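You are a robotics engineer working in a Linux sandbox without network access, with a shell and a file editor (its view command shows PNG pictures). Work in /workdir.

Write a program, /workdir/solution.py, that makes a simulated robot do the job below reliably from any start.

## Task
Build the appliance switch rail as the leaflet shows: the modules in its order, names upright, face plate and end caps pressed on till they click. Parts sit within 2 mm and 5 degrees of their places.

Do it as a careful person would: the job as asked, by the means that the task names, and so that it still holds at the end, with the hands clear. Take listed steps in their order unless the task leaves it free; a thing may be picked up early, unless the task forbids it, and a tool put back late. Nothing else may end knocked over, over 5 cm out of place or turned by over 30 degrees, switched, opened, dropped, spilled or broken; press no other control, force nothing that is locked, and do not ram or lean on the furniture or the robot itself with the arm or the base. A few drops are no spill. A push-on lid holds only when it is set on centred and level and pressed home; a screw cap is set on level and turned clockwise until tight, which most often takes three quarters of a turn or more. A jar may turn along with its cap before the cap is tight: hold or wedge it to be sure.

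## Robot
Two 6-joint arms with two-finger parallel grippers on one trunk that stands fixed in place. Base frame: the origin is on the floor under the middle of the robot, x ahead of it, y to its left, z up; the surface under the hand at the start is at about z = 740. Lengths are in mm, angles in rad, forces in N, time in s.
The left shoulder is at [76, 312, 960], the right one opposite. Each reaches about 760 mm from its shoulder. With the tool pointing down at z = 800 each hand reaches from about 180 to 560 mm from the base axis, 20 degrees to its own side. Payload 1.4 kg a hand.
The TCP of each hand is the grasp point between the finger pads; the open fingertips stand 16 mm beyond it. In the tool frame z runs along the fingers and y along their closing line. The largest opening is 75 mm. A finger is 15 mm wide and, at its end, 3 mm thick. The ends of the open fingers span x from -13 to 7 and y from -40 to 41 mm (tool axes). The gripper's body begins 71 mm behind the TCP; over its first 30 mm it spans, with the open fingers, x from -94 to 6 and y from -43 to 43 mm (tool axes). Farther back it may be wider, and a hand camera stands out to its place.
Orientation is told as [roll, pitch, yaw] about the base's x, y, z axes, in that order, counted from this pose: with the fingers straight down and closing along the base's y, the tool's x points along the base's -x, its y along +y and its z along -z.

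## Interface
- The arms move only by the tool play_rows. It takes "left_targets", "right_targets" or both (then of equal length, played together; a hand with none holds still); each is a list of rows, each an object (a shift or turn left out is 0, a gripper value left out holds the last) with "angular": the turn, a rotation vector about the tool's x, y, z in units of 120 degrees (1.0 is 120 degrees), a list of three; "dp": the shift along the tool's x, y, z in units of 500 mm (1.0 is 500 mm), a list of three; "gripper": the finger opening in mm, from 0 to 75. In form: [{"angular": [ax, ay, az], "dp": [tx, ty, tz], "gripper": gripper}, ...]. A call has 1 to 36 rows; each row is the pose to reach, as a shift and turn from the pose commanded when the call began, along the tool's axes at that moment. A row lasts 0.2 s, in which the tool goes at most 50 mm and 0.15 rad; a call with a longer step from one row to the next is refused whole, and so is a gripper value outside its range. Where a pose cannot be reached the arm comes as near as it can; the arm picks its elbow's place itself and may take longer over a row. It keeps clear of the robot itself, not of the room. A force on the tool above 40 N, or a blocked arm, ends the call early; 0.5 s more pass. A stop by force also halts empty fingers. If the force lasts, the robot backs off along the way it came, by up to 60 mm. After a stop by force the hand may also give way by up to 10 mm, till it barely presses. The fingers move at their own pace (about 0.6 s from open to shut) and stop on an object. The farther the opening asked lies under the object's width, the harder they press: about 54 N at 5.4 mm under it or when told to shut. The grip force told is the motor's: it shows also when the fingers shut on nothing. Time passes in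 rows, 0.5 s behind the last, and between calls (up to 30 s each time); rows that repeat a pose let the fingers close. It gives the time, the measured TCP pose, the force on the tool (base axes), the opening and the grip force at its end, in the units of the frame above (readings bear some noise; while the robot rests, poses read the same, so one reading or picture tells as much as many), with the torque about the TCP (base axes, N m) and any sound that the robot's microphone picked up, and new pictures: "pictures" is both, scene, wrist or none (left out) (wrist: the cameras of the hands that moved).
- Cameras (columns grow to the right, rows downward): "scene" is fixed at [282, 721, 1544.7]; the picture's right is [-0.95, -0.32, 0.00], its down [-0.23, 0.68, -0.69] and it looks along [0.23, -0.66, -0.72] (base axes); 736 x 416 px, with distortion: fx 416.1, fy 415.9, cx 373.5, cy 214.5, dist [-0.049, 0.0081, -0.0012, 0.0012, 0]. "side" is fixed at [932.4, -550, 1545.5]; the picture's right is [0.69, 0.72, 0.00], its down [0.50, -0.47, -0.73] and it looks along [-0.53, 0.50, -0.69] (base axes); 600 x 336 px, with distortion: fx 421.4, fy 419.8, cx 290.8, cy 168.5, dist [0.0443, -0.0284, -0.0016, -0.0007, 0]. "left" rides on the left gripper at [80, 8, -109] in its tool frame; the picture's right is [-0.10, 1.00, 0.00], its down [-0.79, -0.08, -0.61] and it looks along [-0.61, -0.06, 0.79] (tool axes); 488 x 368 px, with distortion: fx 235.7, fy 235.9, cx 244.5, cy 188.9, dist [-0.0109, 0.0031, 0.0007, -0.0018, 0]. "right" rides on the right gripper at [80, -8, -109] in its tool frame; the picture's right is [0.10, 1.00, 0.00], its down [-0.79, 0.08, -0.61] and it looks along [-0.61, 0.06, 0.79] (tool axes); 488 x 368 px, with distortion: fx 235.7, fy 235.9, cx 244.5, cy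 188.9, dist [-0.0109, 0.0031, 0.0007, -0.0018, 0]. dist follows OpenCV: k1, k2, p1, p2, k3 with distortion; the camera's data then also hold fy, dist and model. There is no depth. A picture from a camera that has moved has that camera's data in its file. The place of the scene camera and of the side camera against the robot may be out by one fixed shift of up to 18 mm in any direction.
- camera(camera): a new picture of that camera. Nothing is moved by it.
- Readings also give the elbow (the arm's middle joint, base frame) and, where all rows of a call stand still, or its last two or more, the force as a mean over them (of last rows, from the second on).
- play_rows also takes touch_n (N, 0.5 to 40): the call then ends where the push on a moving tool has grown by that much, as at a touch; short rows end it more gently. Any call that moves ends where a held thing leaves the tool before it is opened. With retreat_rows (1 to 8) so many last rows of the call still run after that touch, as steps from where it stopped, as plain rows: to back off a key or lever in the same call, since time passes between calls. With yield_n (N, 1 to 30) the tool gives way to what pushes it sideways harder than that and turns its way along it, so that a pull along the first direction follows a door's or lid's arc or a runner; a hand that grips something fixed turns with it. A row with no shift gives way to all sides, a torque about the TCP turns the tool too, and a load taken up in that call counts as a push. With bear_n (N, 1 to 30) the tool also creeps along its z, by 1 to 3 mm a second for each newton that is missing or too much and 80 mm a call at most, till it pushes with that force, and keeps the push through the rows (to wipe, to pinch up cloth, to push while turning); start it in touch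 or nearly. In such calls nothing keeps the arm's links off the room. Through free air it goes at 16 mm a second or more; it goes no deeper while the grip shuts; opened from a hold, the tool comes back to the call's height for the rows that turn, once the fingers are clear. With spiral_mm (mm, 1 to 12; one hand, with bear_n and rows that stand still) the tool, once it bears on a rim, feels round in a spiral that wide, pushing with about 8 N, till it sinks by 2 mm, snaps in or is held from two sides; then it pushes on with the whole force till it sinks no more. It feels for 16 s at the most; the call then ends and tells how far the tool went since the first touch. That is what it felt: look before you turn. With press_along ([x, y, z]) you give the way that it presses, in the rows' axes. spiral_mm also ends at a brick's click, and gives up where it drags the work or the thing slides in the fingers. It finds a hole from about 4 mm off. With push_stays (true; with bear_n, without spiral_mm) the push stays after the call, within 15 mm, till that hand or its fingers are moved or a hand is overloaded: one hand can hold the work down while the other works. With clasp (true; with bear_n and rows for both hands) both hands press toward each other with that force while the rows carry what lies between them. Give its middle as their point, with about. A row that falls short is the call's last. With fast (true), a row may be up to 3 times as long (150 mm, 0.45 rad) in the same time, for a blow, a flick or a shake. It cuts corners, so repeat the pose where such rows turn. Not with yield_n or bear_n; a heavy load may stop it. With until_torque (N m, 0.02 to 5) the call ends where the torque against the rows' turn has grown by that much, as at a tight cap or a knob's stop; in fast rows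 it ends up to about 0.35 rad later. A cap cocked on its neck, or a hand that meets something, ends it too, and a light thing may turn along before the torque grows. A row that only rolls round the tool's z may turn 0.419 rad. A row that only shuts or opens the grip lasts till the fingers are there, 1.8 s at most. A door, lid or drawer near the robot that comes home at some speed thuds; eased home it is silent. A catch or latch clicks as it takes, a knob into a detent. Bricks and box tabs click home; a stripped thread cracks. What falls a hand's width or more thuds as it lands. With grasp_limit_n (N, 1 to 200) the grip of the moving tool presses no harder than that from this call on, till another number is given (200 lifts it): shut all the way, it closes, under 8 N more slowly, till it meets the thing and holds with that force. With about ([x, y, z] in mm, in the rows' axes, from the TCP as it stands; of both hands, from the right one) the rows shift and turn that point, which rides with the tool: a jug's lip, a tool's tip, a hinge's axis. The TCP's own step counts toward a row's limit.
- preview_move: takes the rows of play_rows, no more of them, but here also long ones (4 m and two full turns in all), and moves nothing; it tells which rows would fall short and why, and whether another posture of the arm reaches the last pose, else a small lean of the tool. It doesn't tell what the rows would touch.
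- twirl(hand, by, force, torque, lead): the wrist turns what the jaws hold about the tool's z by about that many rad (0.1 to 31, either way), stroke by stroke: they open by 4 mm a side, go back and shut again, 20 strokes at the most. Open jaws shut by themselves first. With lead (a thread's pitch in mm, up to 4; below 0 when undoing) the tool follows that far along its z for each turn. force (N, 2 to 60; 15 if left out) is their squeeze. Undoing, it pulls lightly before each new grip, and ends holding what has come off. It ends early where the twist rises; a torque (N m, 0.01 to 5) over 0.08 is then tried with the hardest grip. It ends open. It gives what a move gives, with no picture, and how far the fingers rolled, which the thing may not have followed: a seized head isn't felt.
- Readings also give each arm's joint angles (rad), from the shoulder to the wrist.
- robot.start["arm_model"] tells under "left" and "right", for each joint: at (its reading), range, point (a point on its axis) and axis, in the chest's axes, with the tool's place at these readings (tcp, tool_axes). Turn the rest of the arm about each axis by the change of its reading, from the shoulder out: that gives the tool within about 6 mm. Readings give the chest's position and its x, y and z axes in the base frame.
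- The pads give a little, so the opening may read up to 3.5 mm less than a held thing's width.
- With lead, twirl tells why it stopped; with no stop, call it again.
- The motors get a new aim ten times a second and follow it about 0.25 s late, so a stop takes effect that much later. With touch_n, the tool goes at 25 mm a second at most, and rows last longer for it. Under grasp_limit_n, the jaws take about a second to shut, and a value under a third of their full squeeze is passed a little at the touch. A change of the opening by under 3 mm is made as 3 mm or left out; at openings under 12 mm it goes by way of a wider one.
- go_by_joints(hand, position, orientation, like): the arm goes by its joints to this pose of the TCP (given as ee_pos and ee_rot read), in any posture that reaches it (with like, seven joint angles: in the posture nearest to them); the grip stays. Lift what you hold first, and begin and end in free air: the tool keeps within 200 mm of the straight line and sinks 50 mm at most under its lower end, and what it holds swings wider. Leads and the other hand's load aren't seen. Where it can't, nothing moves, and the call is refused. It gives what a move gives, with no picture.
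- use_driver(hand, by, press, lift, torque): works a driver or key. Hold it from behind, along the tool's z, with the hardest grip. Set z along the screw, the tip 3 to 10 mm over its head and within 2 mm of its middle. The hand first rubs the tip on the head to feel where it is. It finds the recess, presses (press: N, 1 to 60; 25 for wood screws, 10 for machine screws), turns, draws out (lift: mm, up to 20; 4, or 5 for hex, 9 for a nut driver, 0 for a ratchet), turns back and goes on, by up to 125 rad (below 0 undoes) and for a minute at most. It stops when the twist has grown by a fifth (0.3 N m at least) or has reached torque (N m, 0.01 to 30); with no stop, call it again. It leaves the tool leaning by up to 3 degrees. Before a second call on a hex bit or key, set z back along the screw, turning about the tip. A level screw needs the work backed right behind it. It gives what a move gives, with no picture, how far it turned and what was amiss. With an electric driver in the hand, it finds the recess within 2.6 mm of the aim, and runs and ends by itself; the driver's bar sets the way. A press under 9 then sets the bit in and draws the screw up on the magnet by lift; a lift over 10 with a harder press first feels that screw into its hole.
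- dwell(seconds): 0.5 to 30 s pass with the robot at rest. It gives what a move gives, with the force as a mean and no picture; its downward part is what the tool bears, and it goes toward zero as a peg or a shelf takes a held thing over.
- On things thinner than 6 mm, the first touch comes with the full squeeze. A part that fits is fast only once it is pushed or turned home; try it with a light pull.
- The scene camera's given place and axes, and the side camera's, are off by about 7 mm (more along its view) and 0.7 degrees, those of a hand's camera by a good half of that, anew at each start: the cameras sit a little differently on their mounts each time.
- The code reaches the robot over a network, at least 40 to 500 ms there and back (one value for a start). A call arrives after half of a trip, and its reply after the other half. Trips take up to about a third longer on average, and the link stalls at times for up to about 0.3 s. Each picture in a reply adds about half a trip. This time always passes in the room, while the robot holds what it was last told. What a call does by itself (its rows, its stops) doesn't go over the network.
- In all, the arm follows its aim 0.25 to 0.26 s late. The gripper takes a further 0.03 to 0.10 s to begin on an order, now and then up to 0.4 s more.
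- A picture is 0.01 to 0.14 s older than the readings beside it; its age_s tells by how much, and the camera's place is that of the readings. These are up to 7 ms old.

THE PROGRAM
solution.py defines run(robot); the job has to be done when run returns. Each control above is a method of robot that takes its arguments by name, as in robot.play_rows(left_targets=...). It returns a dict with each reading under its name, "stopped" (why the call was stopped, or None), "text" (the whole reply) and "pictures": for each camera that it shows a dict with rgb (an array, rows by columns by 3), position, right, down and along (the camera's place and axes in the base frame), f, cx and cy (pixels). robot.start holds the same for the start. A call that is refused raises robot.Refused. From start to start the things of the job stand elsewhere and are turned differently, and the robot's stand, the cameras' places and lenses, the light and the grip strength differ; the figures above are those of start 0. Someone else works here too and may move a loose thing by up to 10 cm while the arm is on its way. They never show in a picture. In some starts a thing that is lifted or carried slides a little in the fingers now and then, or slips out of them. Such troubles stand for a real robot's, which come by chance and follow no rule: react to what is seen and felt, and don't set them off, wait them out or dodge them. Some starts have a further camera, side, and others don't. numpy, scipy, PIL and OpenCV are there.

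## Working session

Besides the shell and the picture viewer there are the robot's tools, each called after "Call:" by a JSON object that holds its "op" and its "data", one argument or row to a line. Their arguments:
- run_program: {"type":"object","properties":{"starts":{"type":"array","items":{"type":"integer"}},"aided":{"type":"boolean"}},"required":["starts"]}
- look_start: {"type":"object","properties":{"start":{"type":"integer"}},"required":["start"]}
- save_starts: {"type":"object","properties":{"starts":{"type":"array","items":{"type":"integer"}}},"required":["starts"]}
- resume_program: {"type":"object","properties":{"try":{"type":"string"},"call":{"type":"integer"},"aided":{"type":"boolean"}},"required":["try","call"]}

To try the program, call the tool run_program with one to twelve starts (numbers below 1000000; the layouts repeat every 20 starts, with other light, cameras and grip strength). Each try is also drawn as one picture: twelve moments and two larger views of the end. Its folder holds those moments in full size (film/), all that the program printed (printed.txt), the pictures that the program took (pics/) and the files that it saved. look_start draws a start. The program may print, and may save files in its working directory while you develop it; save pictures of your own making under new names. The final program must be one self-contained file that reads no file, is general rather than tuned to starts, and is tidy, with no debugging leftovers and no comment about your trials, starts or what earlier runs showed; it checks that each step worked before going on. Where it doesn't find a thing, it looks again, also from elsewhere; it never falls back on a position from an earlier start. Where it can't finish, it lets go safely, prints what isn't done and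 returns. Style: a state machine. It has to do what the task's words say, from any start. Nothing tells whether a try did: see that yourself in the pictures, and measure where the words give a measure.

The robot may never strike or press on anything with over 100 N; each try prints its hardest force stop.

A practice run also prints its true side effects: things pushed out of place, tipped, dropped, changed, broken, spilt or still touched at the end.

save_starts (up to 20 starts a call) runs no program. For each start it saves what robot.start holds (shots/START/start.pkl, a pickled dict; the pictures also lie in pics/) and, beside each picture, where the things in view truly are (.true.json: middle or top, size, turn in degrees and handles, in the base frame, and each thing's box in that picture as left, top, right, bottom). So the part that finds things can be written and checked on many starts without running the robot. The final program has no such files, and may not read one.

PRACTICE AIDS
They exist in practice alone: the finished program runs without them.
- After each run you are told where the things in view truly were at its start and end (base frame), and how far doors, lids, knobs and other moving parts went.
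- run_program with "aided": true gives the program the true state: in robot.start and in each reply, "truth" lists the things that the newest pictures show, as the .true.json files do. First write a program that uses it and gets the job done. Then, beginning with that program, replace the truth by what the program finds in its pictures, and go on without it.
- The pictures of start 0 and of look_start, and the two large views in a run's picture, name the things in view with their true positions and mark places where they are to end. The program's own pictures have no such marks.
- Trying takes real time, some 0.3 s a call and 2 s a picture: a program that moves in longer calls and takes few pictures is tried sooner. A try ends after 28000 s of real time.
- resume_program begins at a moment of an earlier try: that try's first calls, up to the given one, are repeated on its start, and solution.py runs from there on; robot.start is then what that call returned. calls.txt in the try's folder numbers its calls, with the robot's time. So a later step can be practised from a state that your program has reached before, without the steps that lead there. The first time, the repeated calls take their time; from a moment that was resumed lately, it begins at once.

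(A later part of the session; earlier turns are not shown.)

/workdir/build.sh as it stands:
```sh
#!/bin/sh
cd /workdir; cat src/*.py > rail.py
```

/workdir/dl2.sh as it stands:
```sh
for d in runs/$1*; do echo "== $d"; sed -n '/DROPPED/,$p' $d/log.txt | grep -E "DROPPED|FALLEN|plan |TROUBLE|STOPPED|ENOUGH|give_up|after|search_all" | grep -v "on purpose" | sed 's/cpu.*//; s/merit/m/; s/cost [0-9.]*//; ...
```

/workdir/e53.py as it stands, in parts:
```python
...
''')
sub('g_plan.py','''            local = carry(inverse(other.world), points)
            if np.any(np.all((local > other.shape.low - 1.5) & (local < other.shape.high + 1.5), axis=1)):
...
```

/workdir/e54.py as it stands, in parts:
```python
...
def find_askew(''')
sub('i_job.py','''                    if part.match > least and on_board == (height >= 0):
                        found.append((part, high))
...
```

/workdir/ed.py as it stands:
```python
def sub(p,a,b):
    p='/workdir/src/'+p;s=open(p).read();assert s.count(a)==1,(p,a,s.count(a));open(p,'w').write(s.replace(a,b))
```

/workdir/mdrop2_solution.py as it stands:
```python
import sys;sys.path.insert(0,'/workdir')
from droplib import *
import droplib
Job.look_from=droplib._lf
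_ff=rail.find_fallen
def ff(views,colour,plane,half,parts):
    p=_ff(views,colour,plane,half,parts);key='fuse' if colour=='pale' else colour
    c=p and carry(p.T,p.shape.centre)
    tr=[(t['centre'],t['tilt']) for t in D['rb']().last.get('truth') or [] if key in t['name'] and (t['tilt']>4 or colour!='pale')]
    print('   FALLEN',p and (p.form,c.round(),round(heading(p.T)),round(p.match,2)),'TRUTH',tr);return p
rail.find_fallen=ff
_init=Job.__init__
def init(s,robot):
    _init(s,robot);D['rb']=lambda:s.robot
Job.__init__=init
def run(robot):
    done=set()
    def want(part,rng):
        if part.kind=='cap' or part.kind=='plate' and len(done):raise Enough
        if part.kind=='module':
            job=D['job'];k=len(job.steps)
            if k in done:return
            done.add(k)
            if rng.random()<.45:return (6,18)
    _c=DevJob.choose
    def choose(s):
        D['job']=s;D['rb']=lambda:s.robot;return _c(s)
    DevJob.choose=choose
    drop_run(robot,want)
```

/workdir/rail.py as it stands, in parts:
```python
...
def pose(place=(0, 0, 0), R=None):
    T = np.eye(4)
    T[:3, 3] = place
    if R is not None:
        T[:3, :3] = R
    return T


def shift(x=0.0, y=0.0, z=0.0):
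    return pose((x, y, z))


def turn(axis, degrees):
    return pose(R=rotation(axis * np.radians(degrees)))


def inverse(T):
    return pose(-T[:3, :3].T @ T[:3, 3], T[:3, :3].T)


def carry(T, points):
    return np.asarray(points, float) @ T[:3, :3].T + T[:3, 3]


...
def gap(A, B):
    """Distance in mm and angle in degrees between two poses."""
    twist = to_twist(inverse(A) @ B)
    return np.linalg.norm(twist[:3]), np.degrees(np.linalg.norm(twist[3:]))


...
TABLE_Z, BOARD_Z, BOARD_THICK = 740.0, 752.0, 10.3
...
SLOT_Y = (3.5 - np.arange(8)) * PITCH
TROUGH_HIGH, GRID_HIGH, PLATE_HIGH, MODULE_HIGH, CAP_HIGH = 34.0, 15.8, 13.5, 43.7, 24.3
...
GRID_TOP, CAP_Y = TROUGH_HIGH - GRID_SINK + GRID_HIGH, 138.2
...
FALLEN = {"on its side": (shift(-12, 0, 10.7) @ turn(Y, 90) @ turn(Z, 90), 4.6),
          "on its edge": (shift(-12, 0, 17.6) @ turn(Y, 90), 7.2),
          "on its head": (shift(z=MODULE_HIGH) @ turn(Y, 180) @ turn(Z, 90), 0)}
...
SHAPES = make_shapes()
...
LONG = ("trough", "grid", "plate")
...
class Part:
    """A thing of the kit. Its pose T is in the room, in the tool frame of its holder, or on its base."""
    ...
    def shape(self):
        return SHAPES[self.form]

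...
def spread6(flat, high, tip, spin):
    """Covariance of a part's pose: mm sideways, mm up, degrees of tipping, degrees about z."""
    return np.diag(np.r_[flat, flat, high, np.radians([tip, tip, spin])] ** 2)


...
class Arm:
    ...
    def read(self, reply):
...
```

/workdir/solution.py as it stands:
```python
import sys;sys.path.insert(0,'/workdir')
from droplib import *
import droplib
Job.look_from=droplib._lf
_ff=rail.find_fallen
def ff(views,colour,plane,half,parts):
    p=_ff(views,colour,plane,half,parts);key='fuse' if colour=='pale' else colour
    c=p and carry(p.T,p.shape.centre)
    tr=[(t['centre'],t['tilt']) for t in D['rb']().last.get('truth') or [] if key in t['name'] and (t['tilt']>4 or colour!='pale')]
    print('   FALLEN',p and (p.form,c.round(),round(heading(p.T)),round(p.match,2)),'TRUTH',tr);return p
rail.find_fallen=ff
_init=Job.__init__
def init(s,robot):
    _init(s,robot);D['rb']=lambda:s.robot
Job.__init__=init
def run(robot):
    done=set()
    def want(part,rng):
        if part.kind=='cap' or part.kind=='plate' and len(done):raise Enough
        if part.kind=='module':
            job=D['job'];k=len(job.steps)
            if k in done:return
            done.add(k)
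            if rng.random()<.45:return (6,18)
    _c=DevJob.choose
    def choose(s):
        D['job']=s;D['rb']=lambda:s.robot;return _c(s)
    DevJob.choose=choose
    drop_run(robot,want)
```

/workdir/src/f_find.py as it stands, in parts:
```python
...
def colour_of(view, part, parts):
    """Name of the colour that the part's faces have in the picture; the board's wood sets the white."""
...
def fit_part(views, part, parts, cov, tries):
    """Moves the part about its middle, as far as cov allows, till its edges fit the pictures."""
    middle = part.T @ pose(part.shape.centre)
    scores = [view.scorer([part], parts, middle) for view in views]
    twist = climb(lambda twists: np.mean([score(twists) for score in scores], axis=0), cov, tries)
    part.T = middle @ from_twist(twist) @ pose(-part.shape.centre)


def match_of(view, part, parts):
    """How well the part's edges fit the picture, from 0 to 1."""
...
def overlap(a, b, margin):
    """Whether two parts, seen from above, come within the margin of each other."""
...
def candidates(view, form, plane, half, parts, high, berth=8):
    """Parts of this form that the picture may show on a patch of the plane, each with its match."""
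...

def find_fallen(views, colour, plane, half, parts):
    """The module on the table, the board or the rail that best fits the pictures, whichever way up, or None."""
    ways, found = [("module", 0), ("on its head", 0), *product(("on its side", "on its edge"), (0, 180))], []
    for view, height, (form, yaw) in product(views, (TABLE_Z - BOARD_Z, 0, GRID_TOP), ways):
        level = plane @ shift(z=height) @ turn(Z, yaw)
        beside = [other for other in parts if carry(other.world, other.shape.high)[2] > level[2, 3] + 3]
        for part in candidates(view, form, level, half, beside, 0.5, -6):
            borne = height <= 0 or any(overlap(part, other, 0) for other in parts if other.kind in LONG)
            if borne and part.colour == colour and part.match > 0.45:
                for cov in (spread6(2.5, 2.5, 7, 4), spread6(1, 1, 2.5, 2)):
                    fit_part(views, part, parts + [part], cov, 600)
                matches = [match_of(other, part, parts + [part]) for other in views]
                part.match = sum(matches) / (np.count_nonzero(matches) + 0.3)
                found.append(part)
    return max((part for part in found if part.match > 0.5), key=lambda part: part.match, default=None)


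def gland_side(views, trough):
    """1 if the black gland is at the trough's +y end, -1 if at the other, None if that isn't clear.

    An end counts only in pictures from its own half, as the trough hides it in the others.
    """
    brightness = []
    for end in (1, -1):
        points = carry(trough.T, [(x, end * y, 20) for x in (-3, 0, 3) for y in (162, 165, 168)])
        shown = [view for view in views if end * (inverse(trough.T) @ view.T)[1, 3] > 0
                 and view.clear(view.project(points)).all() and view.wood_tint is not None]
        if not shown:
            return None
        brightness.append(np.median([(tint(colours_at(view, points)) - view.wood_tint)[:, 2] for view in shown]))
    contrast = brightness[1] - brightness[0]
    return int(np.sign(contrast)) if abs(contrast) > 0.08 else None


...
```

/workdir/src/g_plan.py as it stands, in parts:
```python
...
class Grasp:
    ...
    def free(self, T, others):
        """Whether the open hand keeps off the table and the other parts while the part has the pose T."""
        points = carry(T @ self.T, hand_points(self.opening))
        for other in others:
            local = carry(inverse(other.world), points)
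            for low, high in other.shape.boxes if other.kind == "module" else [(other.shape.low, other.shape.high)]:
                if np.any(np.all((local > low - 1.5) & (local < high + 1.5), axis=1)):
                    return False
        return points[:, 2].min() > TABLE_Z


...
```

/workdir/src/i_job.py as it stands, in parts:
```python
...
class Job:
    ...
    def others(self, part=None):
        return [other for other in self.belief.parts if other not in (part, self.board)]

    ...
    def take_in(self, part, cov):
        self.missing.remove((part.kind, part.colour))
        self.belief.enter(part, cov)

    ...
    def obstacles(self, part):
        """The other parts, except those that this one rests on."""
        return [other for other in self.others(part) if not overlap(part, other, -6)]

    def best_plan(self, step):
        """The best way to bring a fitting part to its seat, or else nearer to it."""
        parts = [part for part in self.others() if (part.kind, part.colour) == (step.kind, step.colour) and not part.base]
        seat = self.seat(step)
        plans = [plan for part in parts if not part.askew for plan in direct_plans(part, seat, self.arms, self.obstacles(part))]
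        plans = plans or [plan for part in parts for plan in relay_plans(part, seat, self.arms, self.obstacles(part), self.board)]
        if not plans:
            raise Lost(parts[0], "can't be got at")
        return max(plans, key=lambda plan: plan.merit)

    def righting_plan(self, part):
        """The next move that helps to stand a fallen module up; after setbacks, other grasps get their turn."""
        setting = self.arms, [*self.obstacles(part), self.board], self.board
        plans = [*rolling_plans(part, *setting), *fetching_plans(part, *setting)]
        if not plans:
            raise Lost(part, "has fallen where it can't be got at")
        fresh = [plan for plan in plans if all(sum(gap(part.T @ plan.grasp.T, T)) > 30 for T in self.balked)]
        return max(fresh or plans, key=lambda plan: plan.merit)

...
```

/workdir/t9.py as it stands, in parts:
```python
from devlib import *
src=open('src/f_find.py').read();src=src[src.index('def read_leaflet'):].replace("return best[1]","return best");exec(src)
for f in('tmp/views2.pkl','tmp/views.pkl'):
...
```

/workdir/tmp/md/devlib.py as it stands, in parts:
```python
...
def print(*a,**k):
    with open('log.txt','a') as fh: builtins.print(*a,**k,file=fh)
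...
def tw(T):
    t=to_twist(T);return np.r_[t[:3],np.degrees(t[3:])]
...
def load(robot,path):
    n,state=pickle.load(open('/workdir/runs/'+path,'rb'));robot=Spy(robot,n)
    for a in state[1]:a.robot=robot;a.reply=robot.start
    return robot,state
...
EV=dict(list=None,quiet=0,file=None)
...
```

View /workdir/tmp/m.jpg

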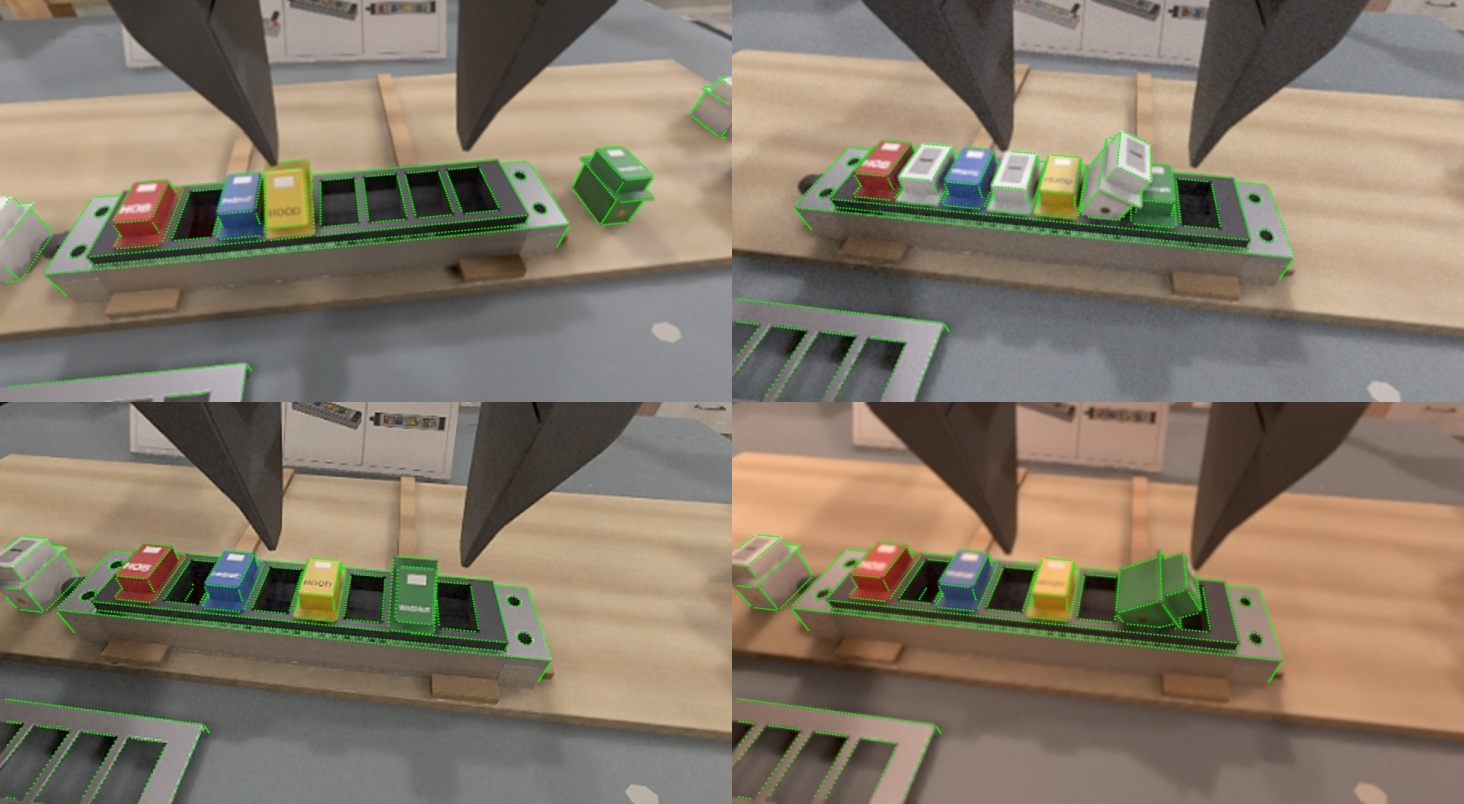

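```bash
cd /workdir; cat > e55.py <<'E'
from ed import sub
s=open('src/f_find.py').read()
a=s.index('def find_fallen(');b=s.index('def gland_side(')
s=s[:a]+'''def lying_modules(views, colour, plane, half, parts):
    """Candidates for a module on the table, the board or the rail, whichever way up."""
    ways = [("module", 0), ("on its head", 0), *product(("on its side", "on its edge"), (0, 180))]
    for view, height, (form, yaw) in product(views, (TABLE_Z - BOARD_Z, 0, GRID_TOP), ways):
        level = plane @ shift(z=height) @ turn(Z, yaw)
        beside = [other for other in parts if carry(other.world, other.shape.high)[2] > level[2, 3] + 3]
        for part in candidates(view, form, level, half, beside, 0.5, -6):
            borne = height <= 0 or any(overlap(part, other, 0) for other in parts if other.kind in LONG)
            if borne and part.colour == colour and part.match > 0.45:
                yield part


def tipped_modules(views, colour, parts):
    """Candidates for a module that has tipped into a free window of the grid."""
    windows = [part.world @ shift(y=y) for part in parts if part.kind == "grid" and part.base for y in SLOT_Y]
    free = [window for window in windows if all(gap(part.world, window)[0] > 20 for part in parts if part.kind == "module")]
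    for window, axis, lean in product(free, (X, Y), (-55, -28, 28, 55)):
        part = Part("module", window @ shift(z=GRID_HIGH + 14) @ turn(axis, lean) @ pose(-SHAPES["module"].centre), colour)
        fit_part(views, part, parts + [part], spread6(4, 3, 9, 5), 600)
        if any(colour_of(view, part, parts + [part]) == colour for view in views):
            yield part


def find_fallen(views, colour, plane, half, parts):
    """The module of this colour that best fits all the pictures, however it has come to rest, or None."""
    found = [*lying_modules(views, colour, plane, half, parts), *tipped_modules(views, colour, parts)]
    for part in found:
        for cov in (spread6(2.5, 2.5, 7, 4), spread6(1, 1, 2.5, 2)):
            fit_part(views, part, parts + [part], cov, 600)
        matches = [match_of(view, part, parts + [part]) for view in views]
        part.match = sum(matches) / (np.count_nonzero(matches) + 0.3)
    return max((part for part in found if part.match > 0.5), key=lambda part: part.match, default=None)


'''+s[b:]
open('src/f_find.py','w').write(s)
sub('i_job.py','''        """The best way to bring a fitting part to its seat, or else nearer to it."""
        parts = [part for part in self.others() if (part.kind, part.colour) == (step.kind, step.colour) and not part.base]
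''','''        """The best way to bring a fitting part to its seat, or else nearer to it. One that lies on the rail goes first."""
        parts = [part for part in self.others() if (part.kind, part.colour) == (step.kind, step.colour) and not part.base]
        parts = [part for part in parts if overlap(part, self.trough, -6)] or parts
''')
E
python e55.py; ./build.sh; cat > md8.py <<'E'
import os;os.environ['OMP_NUM_THREADS']=os.environ['OPENBLAS_NUM_THREADS']='1'
from devlib import *
import sys
cv2.setNumThreads(1);EV['quiet']=1
cases=pickle.load(open('tmp/md6.pkl','rb'))
def one(i):
    d=cases[i]
    for v in d['views']:v.image=cv2.GaussianBlur(12*np.sqrt(v.rgb.astype(np.float32)+6),(0,0),.6)
    t=time.process_time();p=find_fallen(d['views'],d['colour'],d['plane'],(250,250),d['parts']);t=time.process_time()-t
    if not p:return f"{i} NONE {d['truth'][:2]}",None
    L=inverse(d['board'].T)@p.T;c=carry(L,p.shape.centre)+(568,45,752)
    tr=min(d['truth'],key=lambda t:np.linalg.norm(c-t[0]),default=([0,0,0],0));e=np.linalg.norm(c-tr[0])
    return f"{i} {'ok ' if e<12 else 'BAD'} {p.form[-4:]} {c.round()} {p.match:.2f} {tr} {t:.0f}s",p
if __name__=='__main__':
    from multiprocessing import Pool
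    I=list(map(int,sys.argv[1:])) or list(range(len(cases)));out={}
    for i,(s,p) in zip(I,Pool(2).imap(one,I)):print(s,flush=True);out[i]=p
    pickle.dump(out,open('tmp/md8.pkl','wb'))
E
python md8.py 0 4 15 18 23 19 11 36 38; cat > md9.py <<'E'
from devlib import *
EV['quiet']=1
cases=pickle.load(open('tmp/md6.pkl','rb'));found=pickle.load(open('tmp/md8.pkl','rb'))
for i,p in found.items():
    if not p:continue
    d=cases[i];n,job=pickle.load(open(f"runs/{d['run']}/ck{d['n']:03d}.pkl",'rb'));job.balked=[]
    p.T=job.board.T@inverse(d['board'].T)@p.T;job.take_in(p,np.eye(6))
    try:
        pl=job.righting_plan(p) if p.form in FALLEN else job.best_plan(job.steps[0])
        W=inverse(job.board.T)@p.T@pl.grasp.T
        print(i,p.form,tw(inverse(job.board.T)@p.T)[3:].round(),pl.part is p,pl.grasp.arm.side,round(pl.merit,2),'width',pl.grasp.width,'direct' if pl.spot is None else 'relay','fingers',W[:3,2].round(2)*100,'closing',W[:3,1]*100)
    except Trouble as e:print(i,p.form,tw(inverse(job.board.T)@p.T)[3:].round(),e)
E
python md9.py
```

```text
0 ok  dule [480.  60. 805.] 0.75 ([480.0, 60.0, 804.0], 41) 23s
4 ok  dule [484.  56. 814.] 0.80 ([484.0, 55.0, 813.0], 20) 29s
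15 ok  dule [483.  -1. 811.] 0.72 ([483.0, -1.0, 810.0], 27) 21s
18 ok  dule [480. -25. 805.] 0.81 ([480.0, -24.0, 804.0], 42) 27s
23 ok  dule [483. -32. 805.] 0.63 ([483.0, -32.0, 805.0], 58) 22s
19 ok  dule [480. -24. 805.] 0.78 ([480.0, -24.0, 804.0], 42) 26s
11 ok  side [545.  88. 767.] 0.67 ([543.0, 88.0, 767.0], 78) 22s
36 NONE [([413.0, 62.0, 757.0], 105)]
38 NONE [([525.0, 222.0, 776.0], 113)]
0 module [  1. -38.   2.] True left 0.8 width 30 direct fingers [ 60. -22. -77.] closing [79.1  1.9 61.1]
4 module [ 14. -14.  -2.] True left 0.8 width 30 direct fingers [ 24.  -1. -97.] closing [97.  -5.8 23.6]
15 module [26. -2. -2.] True right 0.75 width 30 direct fingers [  4.  69. -72.] closing [-99.9   3.4  -2.8]
18 module [  1. -40.   1.] True right 0.85 width 30 direct fingers [ 63.  19. -75.] closing [-76.4  -0.4 -64.6]
23 module [58. -0. -1.] True right 0.83 width 30 direct fingers [  1.  93. -37.] closing [-100.     1.3    0.7]
19 module [  1. -40.   1.] True right 0.85 width 30 direct fingers [ 63.  19. -75.] closing [-76.4  -1.  -64.5]
11 on its side [  8. -11.  72.] True left 1.55 width 43.7 relay fingers [ 39.   8. -92.] closing [29.7 93.1 21.1]
```

```bash
cd /workdir; cat > e56.py <<'E'
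from ed import sub
sub('i_job.py','''        """The other parts, except those that this one rests on."""
        return [other for other in self.others(part) if not overlap(part, other, -6)]
''','''        """What the hand has to keep off. For all but a module it goes in close beside whatever the part rests on."""
        if part.kind == "module":
            return [*self.others(part), self.board]
        return [other for other in self.others(part) if not overlap(part, other, -6)]
''')
sub('i_job.py','''        setting = self.arms, [*self.obstacles(part), self.board], self.board
''','''        setting = self.arms, self.obstacles(part), self.board
''')
E
python e56.py; ./build.sh; python md9.py; timeout 560 python md8.py > tmp/md8.txt; grep -vc " ok " tmp/md8.txt; grep -v " ok " tmp/md8.txt; wc -l tmp/md8.txt
```

```text
0 module [  1. -38.   2.] True left 0.8 width 30 direct fingers [ 60. -22. -77.] closing [79.1  1.9 61.1]
4 module [ 14. -14.  -2.] True left 0.8 width 30 direct fingers [ 24.  -1. -97.] closing [97.  -5.8 23.6]
15 module [26. -2. -2.] True right 0.75 width 30 direct fingers [  4.  69. -72.] closing [-99.9   3.4  -2.8]
18 module [  1. -40.   1.] True right 0.85 width 30 direct fingers [ 63.  19. -75.] closing [-76.4  -0.4 -64.6]
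23 module [58. -0. -1.] True right 0.83 width 30 direct fingers [  1.  93. -37.] closing [-100.     1.3    0.7]
19 module [  1. -40.   1.] True right 0.85 width 30 direct fingers [ 63.  19. -75.] closing [-76.4  -1.  -64.5]
11 on its side [  8. -11.  72.] True left 1.55 width 43.7 relay fingers [ 39.   8. -92.] closing [29.7 93.1 21.1]
7
7 NONE [([535.0, 369.0, 772.0], 83)]
8 BAD dule [ 406. -104.  763.] 0.77 ([535.0, 369.0, 772.0], 83) 41s
28 BAD dule [ 496. -224.  774.] 0.68 ([0, 0, 0], 0) 26s
29 NONE []
31 NONE [([462.0, 191.0, 808.0], 0)]
36 NONE [([413.0, 62.0, 757.0], 105)]
38 NONE [([525.0, 222.0, 776.0], 113)]
39 tmp/md8.txt
```

```bash
cd /workdir; cat > e57.py <<'E'
from ed import sub
sub('g_plan.py','''        """Whether the open hand keeps off the table and the other parts while the part has the pose T."""
''','''        """Whether the open hand comes from above and keeps off the table and the others while the part has the pose T."""
''')
sub('g_plan.py','''        return points[:, 2].min() > TABLE_Z
''','''        return points[:, 2].min() > TABLE_Z and (T @ self.T)[2, 2] < -0.5
''')
E
python e57.py; ./build.sh; python md9.py | cut -c1-140; cp mdrop2_solution.py solution.py
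```

```text
0 module [  1. -38.   2.] True left 0.8 width 30 direct fingers [ 60. -22. -77.] closing [79.1  1.9 61.1]
4 module [ 14. -14.  -2.] True left 0.8 width 30 direct fingers [ 24.  -1. -97.] closing [97.  -5.8 23.6]
15 module [26. -2. -2.] True right 0.75 width 30 direct fingers [  4.  69. -72.] closing [-99.9   3.4  -2.8]
18 module [  1. -40.   1.] True right 0.85 width 30 direct fingers [ 63.  19. -75.] closing [-76.4  -0.4 -64.6]
23 module [58. -0. -1.] True right 1.55 width 30 relay fingers [  1.  85. -53.] closing [-100.     1.3    0.7]
19 module [  1. -40.   1.] True right 0.85 width 30 direct fingers [ 63.  19. -75.] closing [-76.4  -1.  -64.5]
11 on its side [  8. -11.  72.] True left 1.55 width 43.7 relay fingers [ 39.   8. -92.] closing [29.7 93.1 21.1]
```

Call:
{"op": "run_program", "data": {
  "starts": [5014,5015,5016,5018],
  "aided": true
}}

```text
start 5014: the program ran to its end; ended at 828 s after 354 calls; force stops 0; side effects: none; picture: runs/054_start5014/film.png
truly, at the start (base frame, mm): module grid middle [571.0, 45.0, 768.0], turned -90.0 degrees; red hob module middle [493.0, -225.0, 774.0], turned -90.0 degrees; white fuse module middle [493.0, 250.0, 774.0], turned -90.0 degrees; blue fridge module middle [568.0, 415.0, 774.0], turned -90.0 degrees; white fuse module middle [493.0, 380.0, 774.0], turned -90.0 degrees; yellow hood module middle [493.0, 315.0, 774.0], turned -90.0 degrees; white fuse module middle [568.0, -325.0, 774.0], turned -90.0 degrees; green washer module middle [493.0, -160.0, 774.0], turned -90.0 degrees; white fuse module middle [493.0, -290.0, 774.0], turned -90.0 degrees; face plate middle [656.0, 45.0, 767.0], turned -90.0 degrees; end cap middle [493.0, 445.0, 766.0], turned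 -90.0 degrees; end cap middle [493.0, -355.0, 766.0], turned -90.0 degrees; aluminium trough middle [484.0, 56.0, 769.0], turned -90.0 degrees; switch kit board middle [568.0, 45.0, 751.0], turned -90.0 degrees
truly, at the end (base frame, mm): module grid middle [483.0, 46.0, 786.0], turned -90.0 degrees; red hob module middle [483.0, 144.0, 788.0], turned -90.0 degrees; white fuse module middle [543.0, 24.0, 765.0], turned 29.0 degrees; blue fridge module middle [483.0, 88.0, 788.0], turned -90.0 degrees; white fuse module middle [483.0, 116.0, 788.0], turned -90.0 degrees; yellow hood module middle [483.0, 32.0, 788.0], turned -90.0 degrees; white fuse module middle [568.0, -325.0, 774.0], turned -90.0 degrees; green washer module middle [483.0, -24.0, 788.0], turned -90.0 degrees; white fuse module middle [493.0, -290.0, 774.0], turned -90.0 degrees; face plate middle [388.0, 215.0, 747.0], turned -90.0 degrees; end cap middle [493.0, 445.0, 766.0], turned -90.0 degrees; end cap middle [493.0, -355.0, 766.0], turned -90.0 degrees; aluminium trough middle [483.0, 56.0, 769.0], turned -90.0 degrees; switch kit board middle [568.0, 45.0, 751.0], turned -90.0 degrees
truly, parts that move: laser bracket slides from 0 (shut) to 160 (open) mm: -0 at the start, -0 to -0 on the way, -0 at the end
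Setback: dropped on purpose
Setback: dropped on purpose
Setback: the green module isn't where it was
Setback: dropped on purpose
Setback: the fuse isn't where it was
Setback: the fuse has fallen where it can't be got at
Setback: the fuse has fallen where it can't be got at
Setback: the fuse has fallen where it can't be got at
Setback: the fuse has fallen where it can't be got at
Setback: the fuse has fallen where it can't be got at
Setback: the fuse has fallen where it can't be got at
Setback: the fuse has fallen where it can't be got at
Setback: the fuse has fallen where it can't be got at
Setback: the fuse has fallen where it can't be got at
Not done: fuse, fuse, fuse, face plate, end cap, end cap

start 5015: the program ran to its end; ended at 742 s after 385 calls; force stops 0; side effects: rail cover is still touched; picture: runs/054_start5015/film.png
truly, at the start (base frame, mm): module grid middle [571.0, 45.0, 768.0], turned -90.0 degrees; red hob module middle [493.0, -225.0, 774.0], turned -90.0 degrees; white fuse module middle [493.0, 250.0, 774.0], turned -90.0 degrees; blue fridge module middle [568.0, 415.0, 774.0], turned -90.0 degrees; white fuse module middle [493.0, 380.0, 774.0], turned -90.0 degrees; yellow hood module middle [493.0, 315.0, 774.0], turned -90.0 degrees; white fuse module middle [568.0, -325.0, 774.0], turned -90.0 degrees; green washer module middle [493.0, -160.0, 774.0], turned -90.0 degrees; white fuse module middle [493.0, -290.0, 774.0], turned -90.0 degrees; face plate middle [656.0, 45.0, 767.0], turned -90.0 degrees; end cap middle [493.0, 445.0, 766.0], turned -90.0 degrees; end cap middle [493.0, -355.0, 766.0], turned -90.0 degrees; aluminium trough middle [484.0, 56.0, 769.0], turned -90.0 degrees; switch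 kit board middle [568.0, 45.0, 751.0], turned -90.0 degrees
truly, at the end (base frame, mm): module grid middle [483.0, 45.0, 786.0], turned -90.0 degrees; red hob module middle [483.0, 143.0, 788.0], turned -90.0 degrees; white fuse module middle [483.0, 59.0, 788.0], turned -90.0 degrees; blue fridge module middle [483.0, 87.0, 788.0], turned -90.0 degrees; white fuse module middle [483.0, 115.0, 788.0], turned -90.0 degrees; yellow hood module middle [483.0, 31.0, 788.0], turned -90.0 degrees; white fuse module middle [483.0, -53.0, 788.0], turned -90.0 degrees; green washer module middle [483.0, -25.0, 788.0], turned -90.0 degrees; white fuse module middle [483.0, 3.0, 788.0], turned 90.0 degrees; face plate middle [389.0, 214.0, 747.0], turned -89.0 degrees; end cap middle [493.0, 445.0, 766.0], turned -90.0 degrees; end cap middle [493.0, -355.0, 766.0], turned -90.0 degrees; aluminium trough middle [483.0, 56.0, 769.0], turned -90.0 degrees; switch kit board middle [568.0, 45.0, 751.0], turned -90.0 degrees; switch rail leaflet middle [820.0, 129.0, 873.0], turned -92.0 degrees
truly, parts that move: laser bracket slides from 0 (shut) to 160 (open) mm: -0 at the start, -0 to -0 on the way, -0 at the end; laser pole crank turns from 0 (shut) to 2880 (open) degrees: -0 at the start, -0 to -0 on the way, -0 at the end
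Setback: the left hand doesn't get into place with the blue module
Setback: dropped on purpose
Setback: dropped on purpose
Setback: the green module isn't where it was
Setback: dropped on purpose

start 5016: the program ran to its end; ended at 671 s after 338 calls; force stops 0; side effects: rail cover is still touched; picture: runs/054_start5016/film.png
truly, at the start (base frame, mm): module grid middle [571.0, 45.0, 768.0], turned -90.0 degrees; red hob module middle [493.0, -225.0, 774.0], turned -90.0 degrees; white fuse module middle [493.0, 250.0, 774.0], turned -90.0 degrees; blue fridge module middle [568.0, 415.0, 774.0], turned -90.0 degrees; white fuse module middle [493.0, 380.0, 774.0], turned -90.0 degrees; yellow hood module middle [493.0, 315.0, 774.0], turned -90.0 degrees; white fuse module middle [568.0, -325.0, 774.0], turned -90.0 degrees; green washer module middle [493.0, -160.0, 774.0], turned -90.0 degrees; white fuse module middle [493.0, -290.0, 774.0], turned -90.0 degrees; face plate middle [656.0, 45.0, 767.0], turned -90.0 degrees; end cap middle [493.0, 445.0, 766.0], turned -90.0 degrees; end cap middle [493.0, -355.0, 766.0], turned -90.0 degrees; aluminium trough middle [484.0, 56.0, 769.0], turned -90.0 degrees; switch kit board middle [568.0, 45.0, 751.0], turned -90.0 degrees
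truly, at the end (base frame, mm): module grid middle [483.0, 45.0, 786.0], turned -90.0 degrees; red hob module middle [483.0, 143.0, 788.0], turned -90.0 degrees; white fuse module middle [483.0, 59.0, 788.0], turned -90.0 degrees; blue fridge module middle [483.0, 87.0, 788.0], turned -90.0 degrees; white fuse module middle [483.0, 115.0, 788.0], turned -90.0 degrees; yellow hood module middle [483.0, 31.0, 788.0], turned -90.0 degrees; white fuse module middle [483.0, -53.0, 788.0], turned -90.0 degrees; green washer module middle [483.0, -25.0, 788.0], turned -90.0 degrees; white fuse module middle [483.0, 3.0, 788.0], turned -90.0 degrees; face plate middle [388.0, 215.0, 747.0], turned -90.0 degrees; end cap middle [493.0, 445.0, 766.0], turned -90.0 degrees; end cap middle [493.0, -355.0, 766.0], turned -90.0 degrees; aluminium trough middle [483.0, 56.0, 769.0], turned -90.0 degrees; switch kit board middle [568.0, 45.0, 751.0], turned -90.0 degrees; switch rail leaflet middle [837.0, 154.0, 873.0], turned -92.0 degrees
truly, parts that move: laser bracket slides from 0 (shut) to 160 (open) mm: -0 at the start, -0 to -0 on the way, -0 at the end; laser pole crank turns from 0 (shut) to 2880 (open) degrees: -0 at the start, -0 to -0 on the way, -0 at the end
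Setback: dropped on purpose
Setback: dropped on purpose
Setback: the blue module isn't where it was
Setback: dropped on purpose
Setback: the yellow module isn't where it was
Setback: dropped on purpose

start 5018: the program ran to its end; ended at 461 s after 205 calls; force stops 0; side effects: none; picture: runs/054_start5018/film.png
truly, at the start (base frame, mm): module grid middle [571.0, 45.0, 768.0], turned -90.0 degrees; red hob module middle [493.0, -225.0, 774.0], turned -90.0 degrees; white fuse module middle [493.0, 250.0, 774.0], turned -90.0 degrees; blue fridge module middle [568.0, 415.0, 774.0], turned -90.0 degrees; white fuse module middle [493.0, 380.0, 774.0], turned -90.0 degrees; yellow hood module middle [493.0, 315.0, 774.0], turned -90.0 degrees; white fuse module middle [568.0, -325.0, 774.0], turned -90.0 degrees; green washer module middle [493.0, -160.0, 774.0], turned -90.0 degrees; white fuse module middle [493.0, -290.0, 774.0], turned -90.0 degrees; face plate middle [656.0, 45.0, 767.0], turned -90.0 degrees; end cap middle [493.0, 445.0, 766.0], turned -90.0 degrees; end cap middle [493.0, -355.0, 766.0], turned -90.0 degrees
truly, at the end (base frame, mm): module grid middle [485.0, 46.0, 786.0], turned -90.0 degrees; red hob module middle [382.0, -2.0, 753.0], turned -45.0 degrees; white fuse module middle [493.0, 250.0, 774.0], turned -90.0 degrees; blue fridge module middle [568.0, 415.0, 774.0], turned -90.0 degrees; white fuse module middle [493.0, 380.0, 774.0], turned -90.0 degrees; yellow hood module middle [493.0, 315.0, 774.0], turned -90.0 degrees; white fuse module middle [568.0, -325.0, 774.0], turned -90.0 degrees; green washer module middle [493.0, -160.0, 774.0], turned -90.0 degrees; white fuse module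 middle [493.0, -290.0, 774.0], turned -90.0 degrees; face plate middle [389.0, 215.0, 747.0], turned -90.0 degrees; end cap middle [493.0, 445.0, 766.0], turned -90.0 degrees; end cap middle [493.0, -355.0, 766.0], turned -90.0 degrees; aluminium trough middle [484.0, 56.0, 769.0], turned -90.0 degrees; switch kit board middle [568.0, 45.0, 751.0], turned -90.0 degrees
truly, parts that move: laser bracket slides from 0 (shut) to 160 (open) mm: -0 at the start, -0 to -0 on the way, -0 at the end; laser pole crank turns from 0 (shut) to 2880 (open) degrees: -0 at the start, -0 to -0 on the way, -0 at the end
Setback: dropped on purpose
Setback: the right hand doesn't get into place with the red module
Setback: the right hand doesn't get into place with the red module
Setback: the red module isn't where it was
Setback: row 1 steps farther than a row can; nothing moved
Setback: row 1 steps farther than a row can; nothing moved
Setback: row 1 steps farther than a row can; nothing moved
Setback: row 1 steps farther than a row can; nothing moved
Setback: row 1 steps farther than a row can; nothing moved
Setback: row 1 steps farther than a row can; nothing moved
Setback: row 1 steps farther than a row can; nothing moved
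The right hand isn't clear: row 1 steps farther than a row can; nothing moved
Not done: red module, blue module, yellow module, green module, fuse, fuse, fuse, fuse, face plate, end cap, end cap
```

```bash
cd /workdir; cp final_v2.py solution.py
```

```text
(no output)
```

```bash
cd /workdir; cmp solution.py final_v2.py && echo v2; R=runs/054_start5018; sed -n '1,12p' $R/log.txt | cut -c1-200 | grep -E "missing"; sed -n '/DROPPED/,$p' $R/log.txt | grep -v "^## choose" | sed 's/board:[0-9]*\/[0-9.]* //; s/cpu.*//; s/  */ /g; s/np.float64//g; s/array//g' | cut -c1-200 | head -70; tail -12 $R/calls.txt
```

```text
v2
   missing [] gland 1 [('trough', [484.0, 44.0, 752.0, -0.0], 0.89), ('grid', [572.0, 44.0, 760.0, -0.0], 0.84), ('face plate', [657.0, 44.0, 760.0, 0.0], 0.96), ('end cap', [494.0, 445.0, 754.0, 1.0]
 DROPPED red module row 7 w 39
## recover call 74 t=146.5 red module
 TROUBLE dropped on purpose
 off [ -82.3 -182.4 78.9 0. 0.3 -0. ] latched False open 0.0
## search call 75 t=148.1 red module
look 77 right corr [-0.2 -3.8 2.6 0. -0.3 -0.1] trough:342/0.80 grid:541/0.87 plate:362/0.88 green:106/0.84 fuse:162/0.81 fuse:153/0.77 fuse:144/0.88 
look 80 left corr [ 0.9 0.6 1. 0.2 -0. -0. ] trough:212/0.72 grid:432/0.83 plate:673/0.99 green:154/0.79 fuse:147/0.74 blue:42/0.86 yellow:163/0.88 fuse:162/0.78 fuse:151/0.77 
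look 83 right corr [ 0. 0.4 -1.7 -0.2 -0.1 0.1] trough:378/0.79 grid:487/0.82 plate:194/0.94 cap:120/0.91 green:142/0.90 fuse:144/0.82 fuse:23/0.70 fuse:29/0.83 
look 85 right corr [-0.3 -0.3 1.1 0.3 -0.1 -0. ] trough:324/0.82 grid:463/0.88 plate:484/0.93 cap:47/0.98 green:30/0.97 fuse:163/0.86 blue:23/0.96 yellow:94/0.88 fuse:156/0.80 fuse:137/0.77 
 FALLEN None TRUTH [([221.0, -16.0, 753.0], 86)]
 missing [('module', 'red')] gland 1 [('trough', [485.0, 45.0, 753.0, 0.0], 0.82), ('face plate', [390.0, 214.0, 741.0, -0.0], 0.93), ('end cap', [495.0, 446.0, 754.0, 2.0], 0.0), ('end cap', [494.0, 
look 88 left corr [-1.2 -1.5 -0.6 -0.2 0. -0. ] trough:33/0.97 cap:80/0.76 fuse:124/0.76 blue:140/0.89 yellow:155/0.86 fuse:158/0.80 
look 91 right corr [-0. -0. -2.5 -0.6 -0. 0.2] trough:27/0.81 cap:83/0.84 green:161/0.91 fuse:129/0.93 fuse:140/0.79 
look 94 left corr [ 0.9 0.2 -0. 0.1 -0.1 0. ] trough:299/0.71 grid:591/0.94 plate:73/1.00 cap:62/0.95 fuse:161/0.74 blue:161/0.80 yellow:156/0.81 fuse:126/0.83 
look 97 right corr [ 0.2 0.4 1.3 0.4 0. -0.2] trough:285/0.79 grid:548/0.99 cap:52/1.00 green:138/0.96 fuse:161/0.89 fuse:161/0.71 
look 100 left corr [ 0.3 0.2 1.1 -0.1 0.1 0. ] trough:301/0.83 grid:718/0.99 green:99/0.83 fuse:42/0.79 
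look 103 right corr [ 1. -0.4 2.5 0.2 -0. -0.2] trough:338/0.95 grid:727/0.99 green:42/0.95 fuse:73/0.64 
look 106 left corr [-0. 0.4 -0.1 0.1 -0. -0.1] trough:408/0.72 grid:628/0.89 plate:818/0.97 cap:67/0.94 green:163/0.80 fuse:162/0.77 blue:152/0.80 yellow:159/0.86 fuse:92/0.76 
look 109 right corr [-0.5 0.3 -0.9 0.1 -0.1 0.2] trough:407/0.82 grid:615/0.91 plate:434/0.83 cap:69/0.99 green:109/0.83 fuse:162/0.86 yellow:33/0.94 fuse:163/0.77 fuse:153/0.78 
look 112 left corr [-0.2 -1. 0.1 -0.3 -0.1 -0.1] trough:238/0.73 grid:404/0.82 plate:773/0.96 cap:94/0.87 fuse:139/0.86 blue:140/0.90 yellow:158/0.77 fuse:100/0.74 
look 115 right corr [ 0.6 0.8 -2. -0.5 0. 0.3] trough:240/0.74 grid:408/0.85 cap:94/0.88 green:72/0.85 fuse:140/0.81 fuse:140/0.88 
look 118 left corr [-0.3 0.6 -0.4 0.2 0.1 0.1] trough:285/0.80 grid:193/0.72 plate:615/0.94 green:104/0.70 yellow:158/0.82 fuse:139/0.85 
look 121 right corr [-0.4 -0.7 0.4 0.2 0.1 -0.2] trough:290/0.86 grid:198/0.84 plate:415/0.92 cap:27/0.93 green:140/0.83 fuse:113/0.81 
look 124 left corr [ 0.1 -0.9 0.2 -0. -0.1 -0. ] trough:279/0.68 grid:541/0.89 plate:256/1.00 cap:120/0.85 fuse:158/0.76 blue:157/0.89 yellow:140/0.79 fuse:155/0.74 
look 127 right corr [ 0.1 0.3 -0.8 -0.1 0. -0.1] trough:276/0.73 grid:527/0.98 cap:120/0.89 green:156/0.76 fuse:158/0.81 fuse:158/0.72 
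look 130 left corr [-0.1 0.5 -0.7 -0.1 0.1 -0.1] trough:150/0.91 grid:156/0.88 cap:120/0.90 fuse:138/0.88 blue:145/0.92 yellow:152/0.88 fuse:158/0.74 
look 133 right corr [-0.6 0. 0.1 -0.1 0. 0.2] trough:146/0.90 grid:140/0.96 cap:120/0.92 green:158/0.91 fuse:138/0.94 fuse:130/0.72 
look 136 left corr [ 0.3 0.7 0.9 0.2 -0.1 0.1] trough:414/0.84 grid:730/0.95 green:163/0.81 yellow:97/0.75 fuse:162/0.67 fuse:56/0.59 
look 139 right corr [ 1.3 -0.1 3.1 0.5 0. -0.3] trough:413/0.82 grid:730/0.99 plate:172/0.95 green:162/0.86 blue:23/0.91 yellow:56/0.86 fuse:163/0.81 
 FALLEN ('on its side', ([213., -1., 755.]), 116, (0.57)) TRUTH [([221.0, -16.0, 753.0], 86)]
 plan red module right merit 2.50 cost 0.000 at [224.7 -23.8 743.4 6.1 -3.5 116.7] [397.6 -2.4 752. 35.2 -84.9 35.2] 
## pick call 139 t=None red module
look 141 right corr [-3.8 1.8 8.8 -0.5 1.6 -1.1] trough:295/0.69 grid:473/1.00 plate:191/0.88 red:77/0.97 
look 143 right corr [-1.4 1.5 -0.6 0.2 -0. -0.3] trough:289/0.66 grid:477/0.99 plate:183/0.96 red:77/0.88 
look 145 right corr [-0. 0.2 0.2 0.1 -0. 0.1] trough:286/0.67 grid:458/1.00 plate:188/0.91 red:77/1.00 
look 147 right corr [ 0.1 0.1 0.3 0. 0. -0. ] trough:295/0.70 grid:443/1.00 plate:213/0.96 red:77/1.00 
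look 149 right corr [ 0.2 -0. 0.1 0. 0.1 -0. ] trough:305/0.71 grid:431/1.00 plate:228/0.92 red:78/1.00 
## recover call 149 t=None red module
 TROUBLE the right hand doesn't get into place with the red module
 plan red module right merit 2.50 cost 0.000 at [225. -24.8 745.4 5.9 -2. 117.6] [397.6 -2.4 752. 35.2 -84.9 35.2] 
## pick call 151 t=365.6 red module
look 153 right corr [ 0.7 -0.6 0.6 -0. 0.1 0.1] trough:288/0.74 grid:386/1.00 plate:278/0.92 red:92/1.00 
look 155 right corr [-0.5 0.1 -0.3 0. -0. -0.1] trough:274/0.69 grid:315/1.00 plate:297/0.94 fuse:17/0.41 red:112/1.00 
look 157 right corr [-0.1 0.1 -0.1 0. 0. 0. ] trough:278/0.72 grid:300/1.00 plate:292/0.94 red:108/0.94 
look 159 right corr [ 0.2 -0.2 0.3 -0. 0. -0. ] trough:278/0.71 grid:318/0.99 plate:297/0.94 red:109/0.97 
look 161 right corr [-0.1 -0.3 0.1 0. -0. -0. ] trough:277/0.71 grid:304/1.00 plate:303/0.96 red:113/0.97 
## recover call 161 t=None red module
 TROUBLE the right hand doesn't get into place with the red module
look 165 right corr [ -1.5 2.6 -11.4 -0.9 -0.8 -0.3] trough:141/0.96 grid:480/0.98 cap:50/0.98 green:156/0.85 fuse:161/0.87 fuse:162/0.73 
 plan red module left merit 1.62 cost 0.025 at [225.2 -25. 746.2 5.8 -1.3 117.6] [390. -10. 741. 5.4 -2.2 134.9] 
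## pick call 165 t=None red module
look 168 left corr [ 2.1 1.2 -1.1 0.1 0.7 0.1] trough:20/0.45 red:143/0.78 
look 170 left corr [ 0.8 0.3 -0.9 0.2 -0.1 0. ] red:142/0.82 
look 172 left corr [-0.3 0.4 -0.1 0. -0. -0. ] red:142/0.82 
## put_aside call 173 t=410.8 red module
look 175 left corr [ 0.5 0.6 1.8 -0.3 -0.2 -0. ] trough:84/0.71 grid:193/1.00 plate:16/0.69 red:118/0.93 
look 180 left corr [-0.4 -0.8 -0.1 -0.2 0. 0.1] trough:126/0.71 grid:233/1.00 plate:21/0.81 red:143/0.89 
 plan red module right merit 2.54 cost 0.000 at [388.7 -8.6 741.4 5.4 -2.3 135.3] [397.6 -2.4 752. 35.2 -84.9 35.2] 
## pick call 180 t=None red module
look 184 right corr [11.3 -5.8 4.9 3.3 7.1 -3.5] trough:408/0.91 grid:733/0.78 plate:818/0.74 cap:54/0.72 cap:120/0.78 green:76/0.74 fuse:163/0.72 fuse:132/0.66 blue:111/0.52 yellow:135/0.79 fuse:142/
look 187 right corr [ 3.4 1.5 -1.4 0.2 0. 0.6] cap:85/0.93 fuse:63/0.84 fuse:123/0.90 
## recover call 187 t=None red module
 TROUBLE the red module isn't where it was
## search call 188 t=442.0 red module
look 190 right corr [-1.7 -1.4 -0. -0.5 0.1 0.2] cap:90/0.89 fuse:156/0.87 fuse:158/0.84 
## recover call 190 t=None red module
 TROUBLE row 1 steps farther than a row can; nothing moved
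## search call 191 t=450.2 red module
## recover call 191 t=450.2 red module
 TROUBLE row 1 steps farther than a row can; nothing moved
186 440.1 s play_rows
187 440.4 s camera
188 442.0 s play_rows
189 447.6 s play_rows
190 448.0 s camera
191 450.2 s play_rows
192 451.9 s play_rows
193 453.6 s play_rows
194 455.4 s play_rows
195 457.2 s play_rows
196 458.9 s play_rows
197 460.5 s play_rows
```

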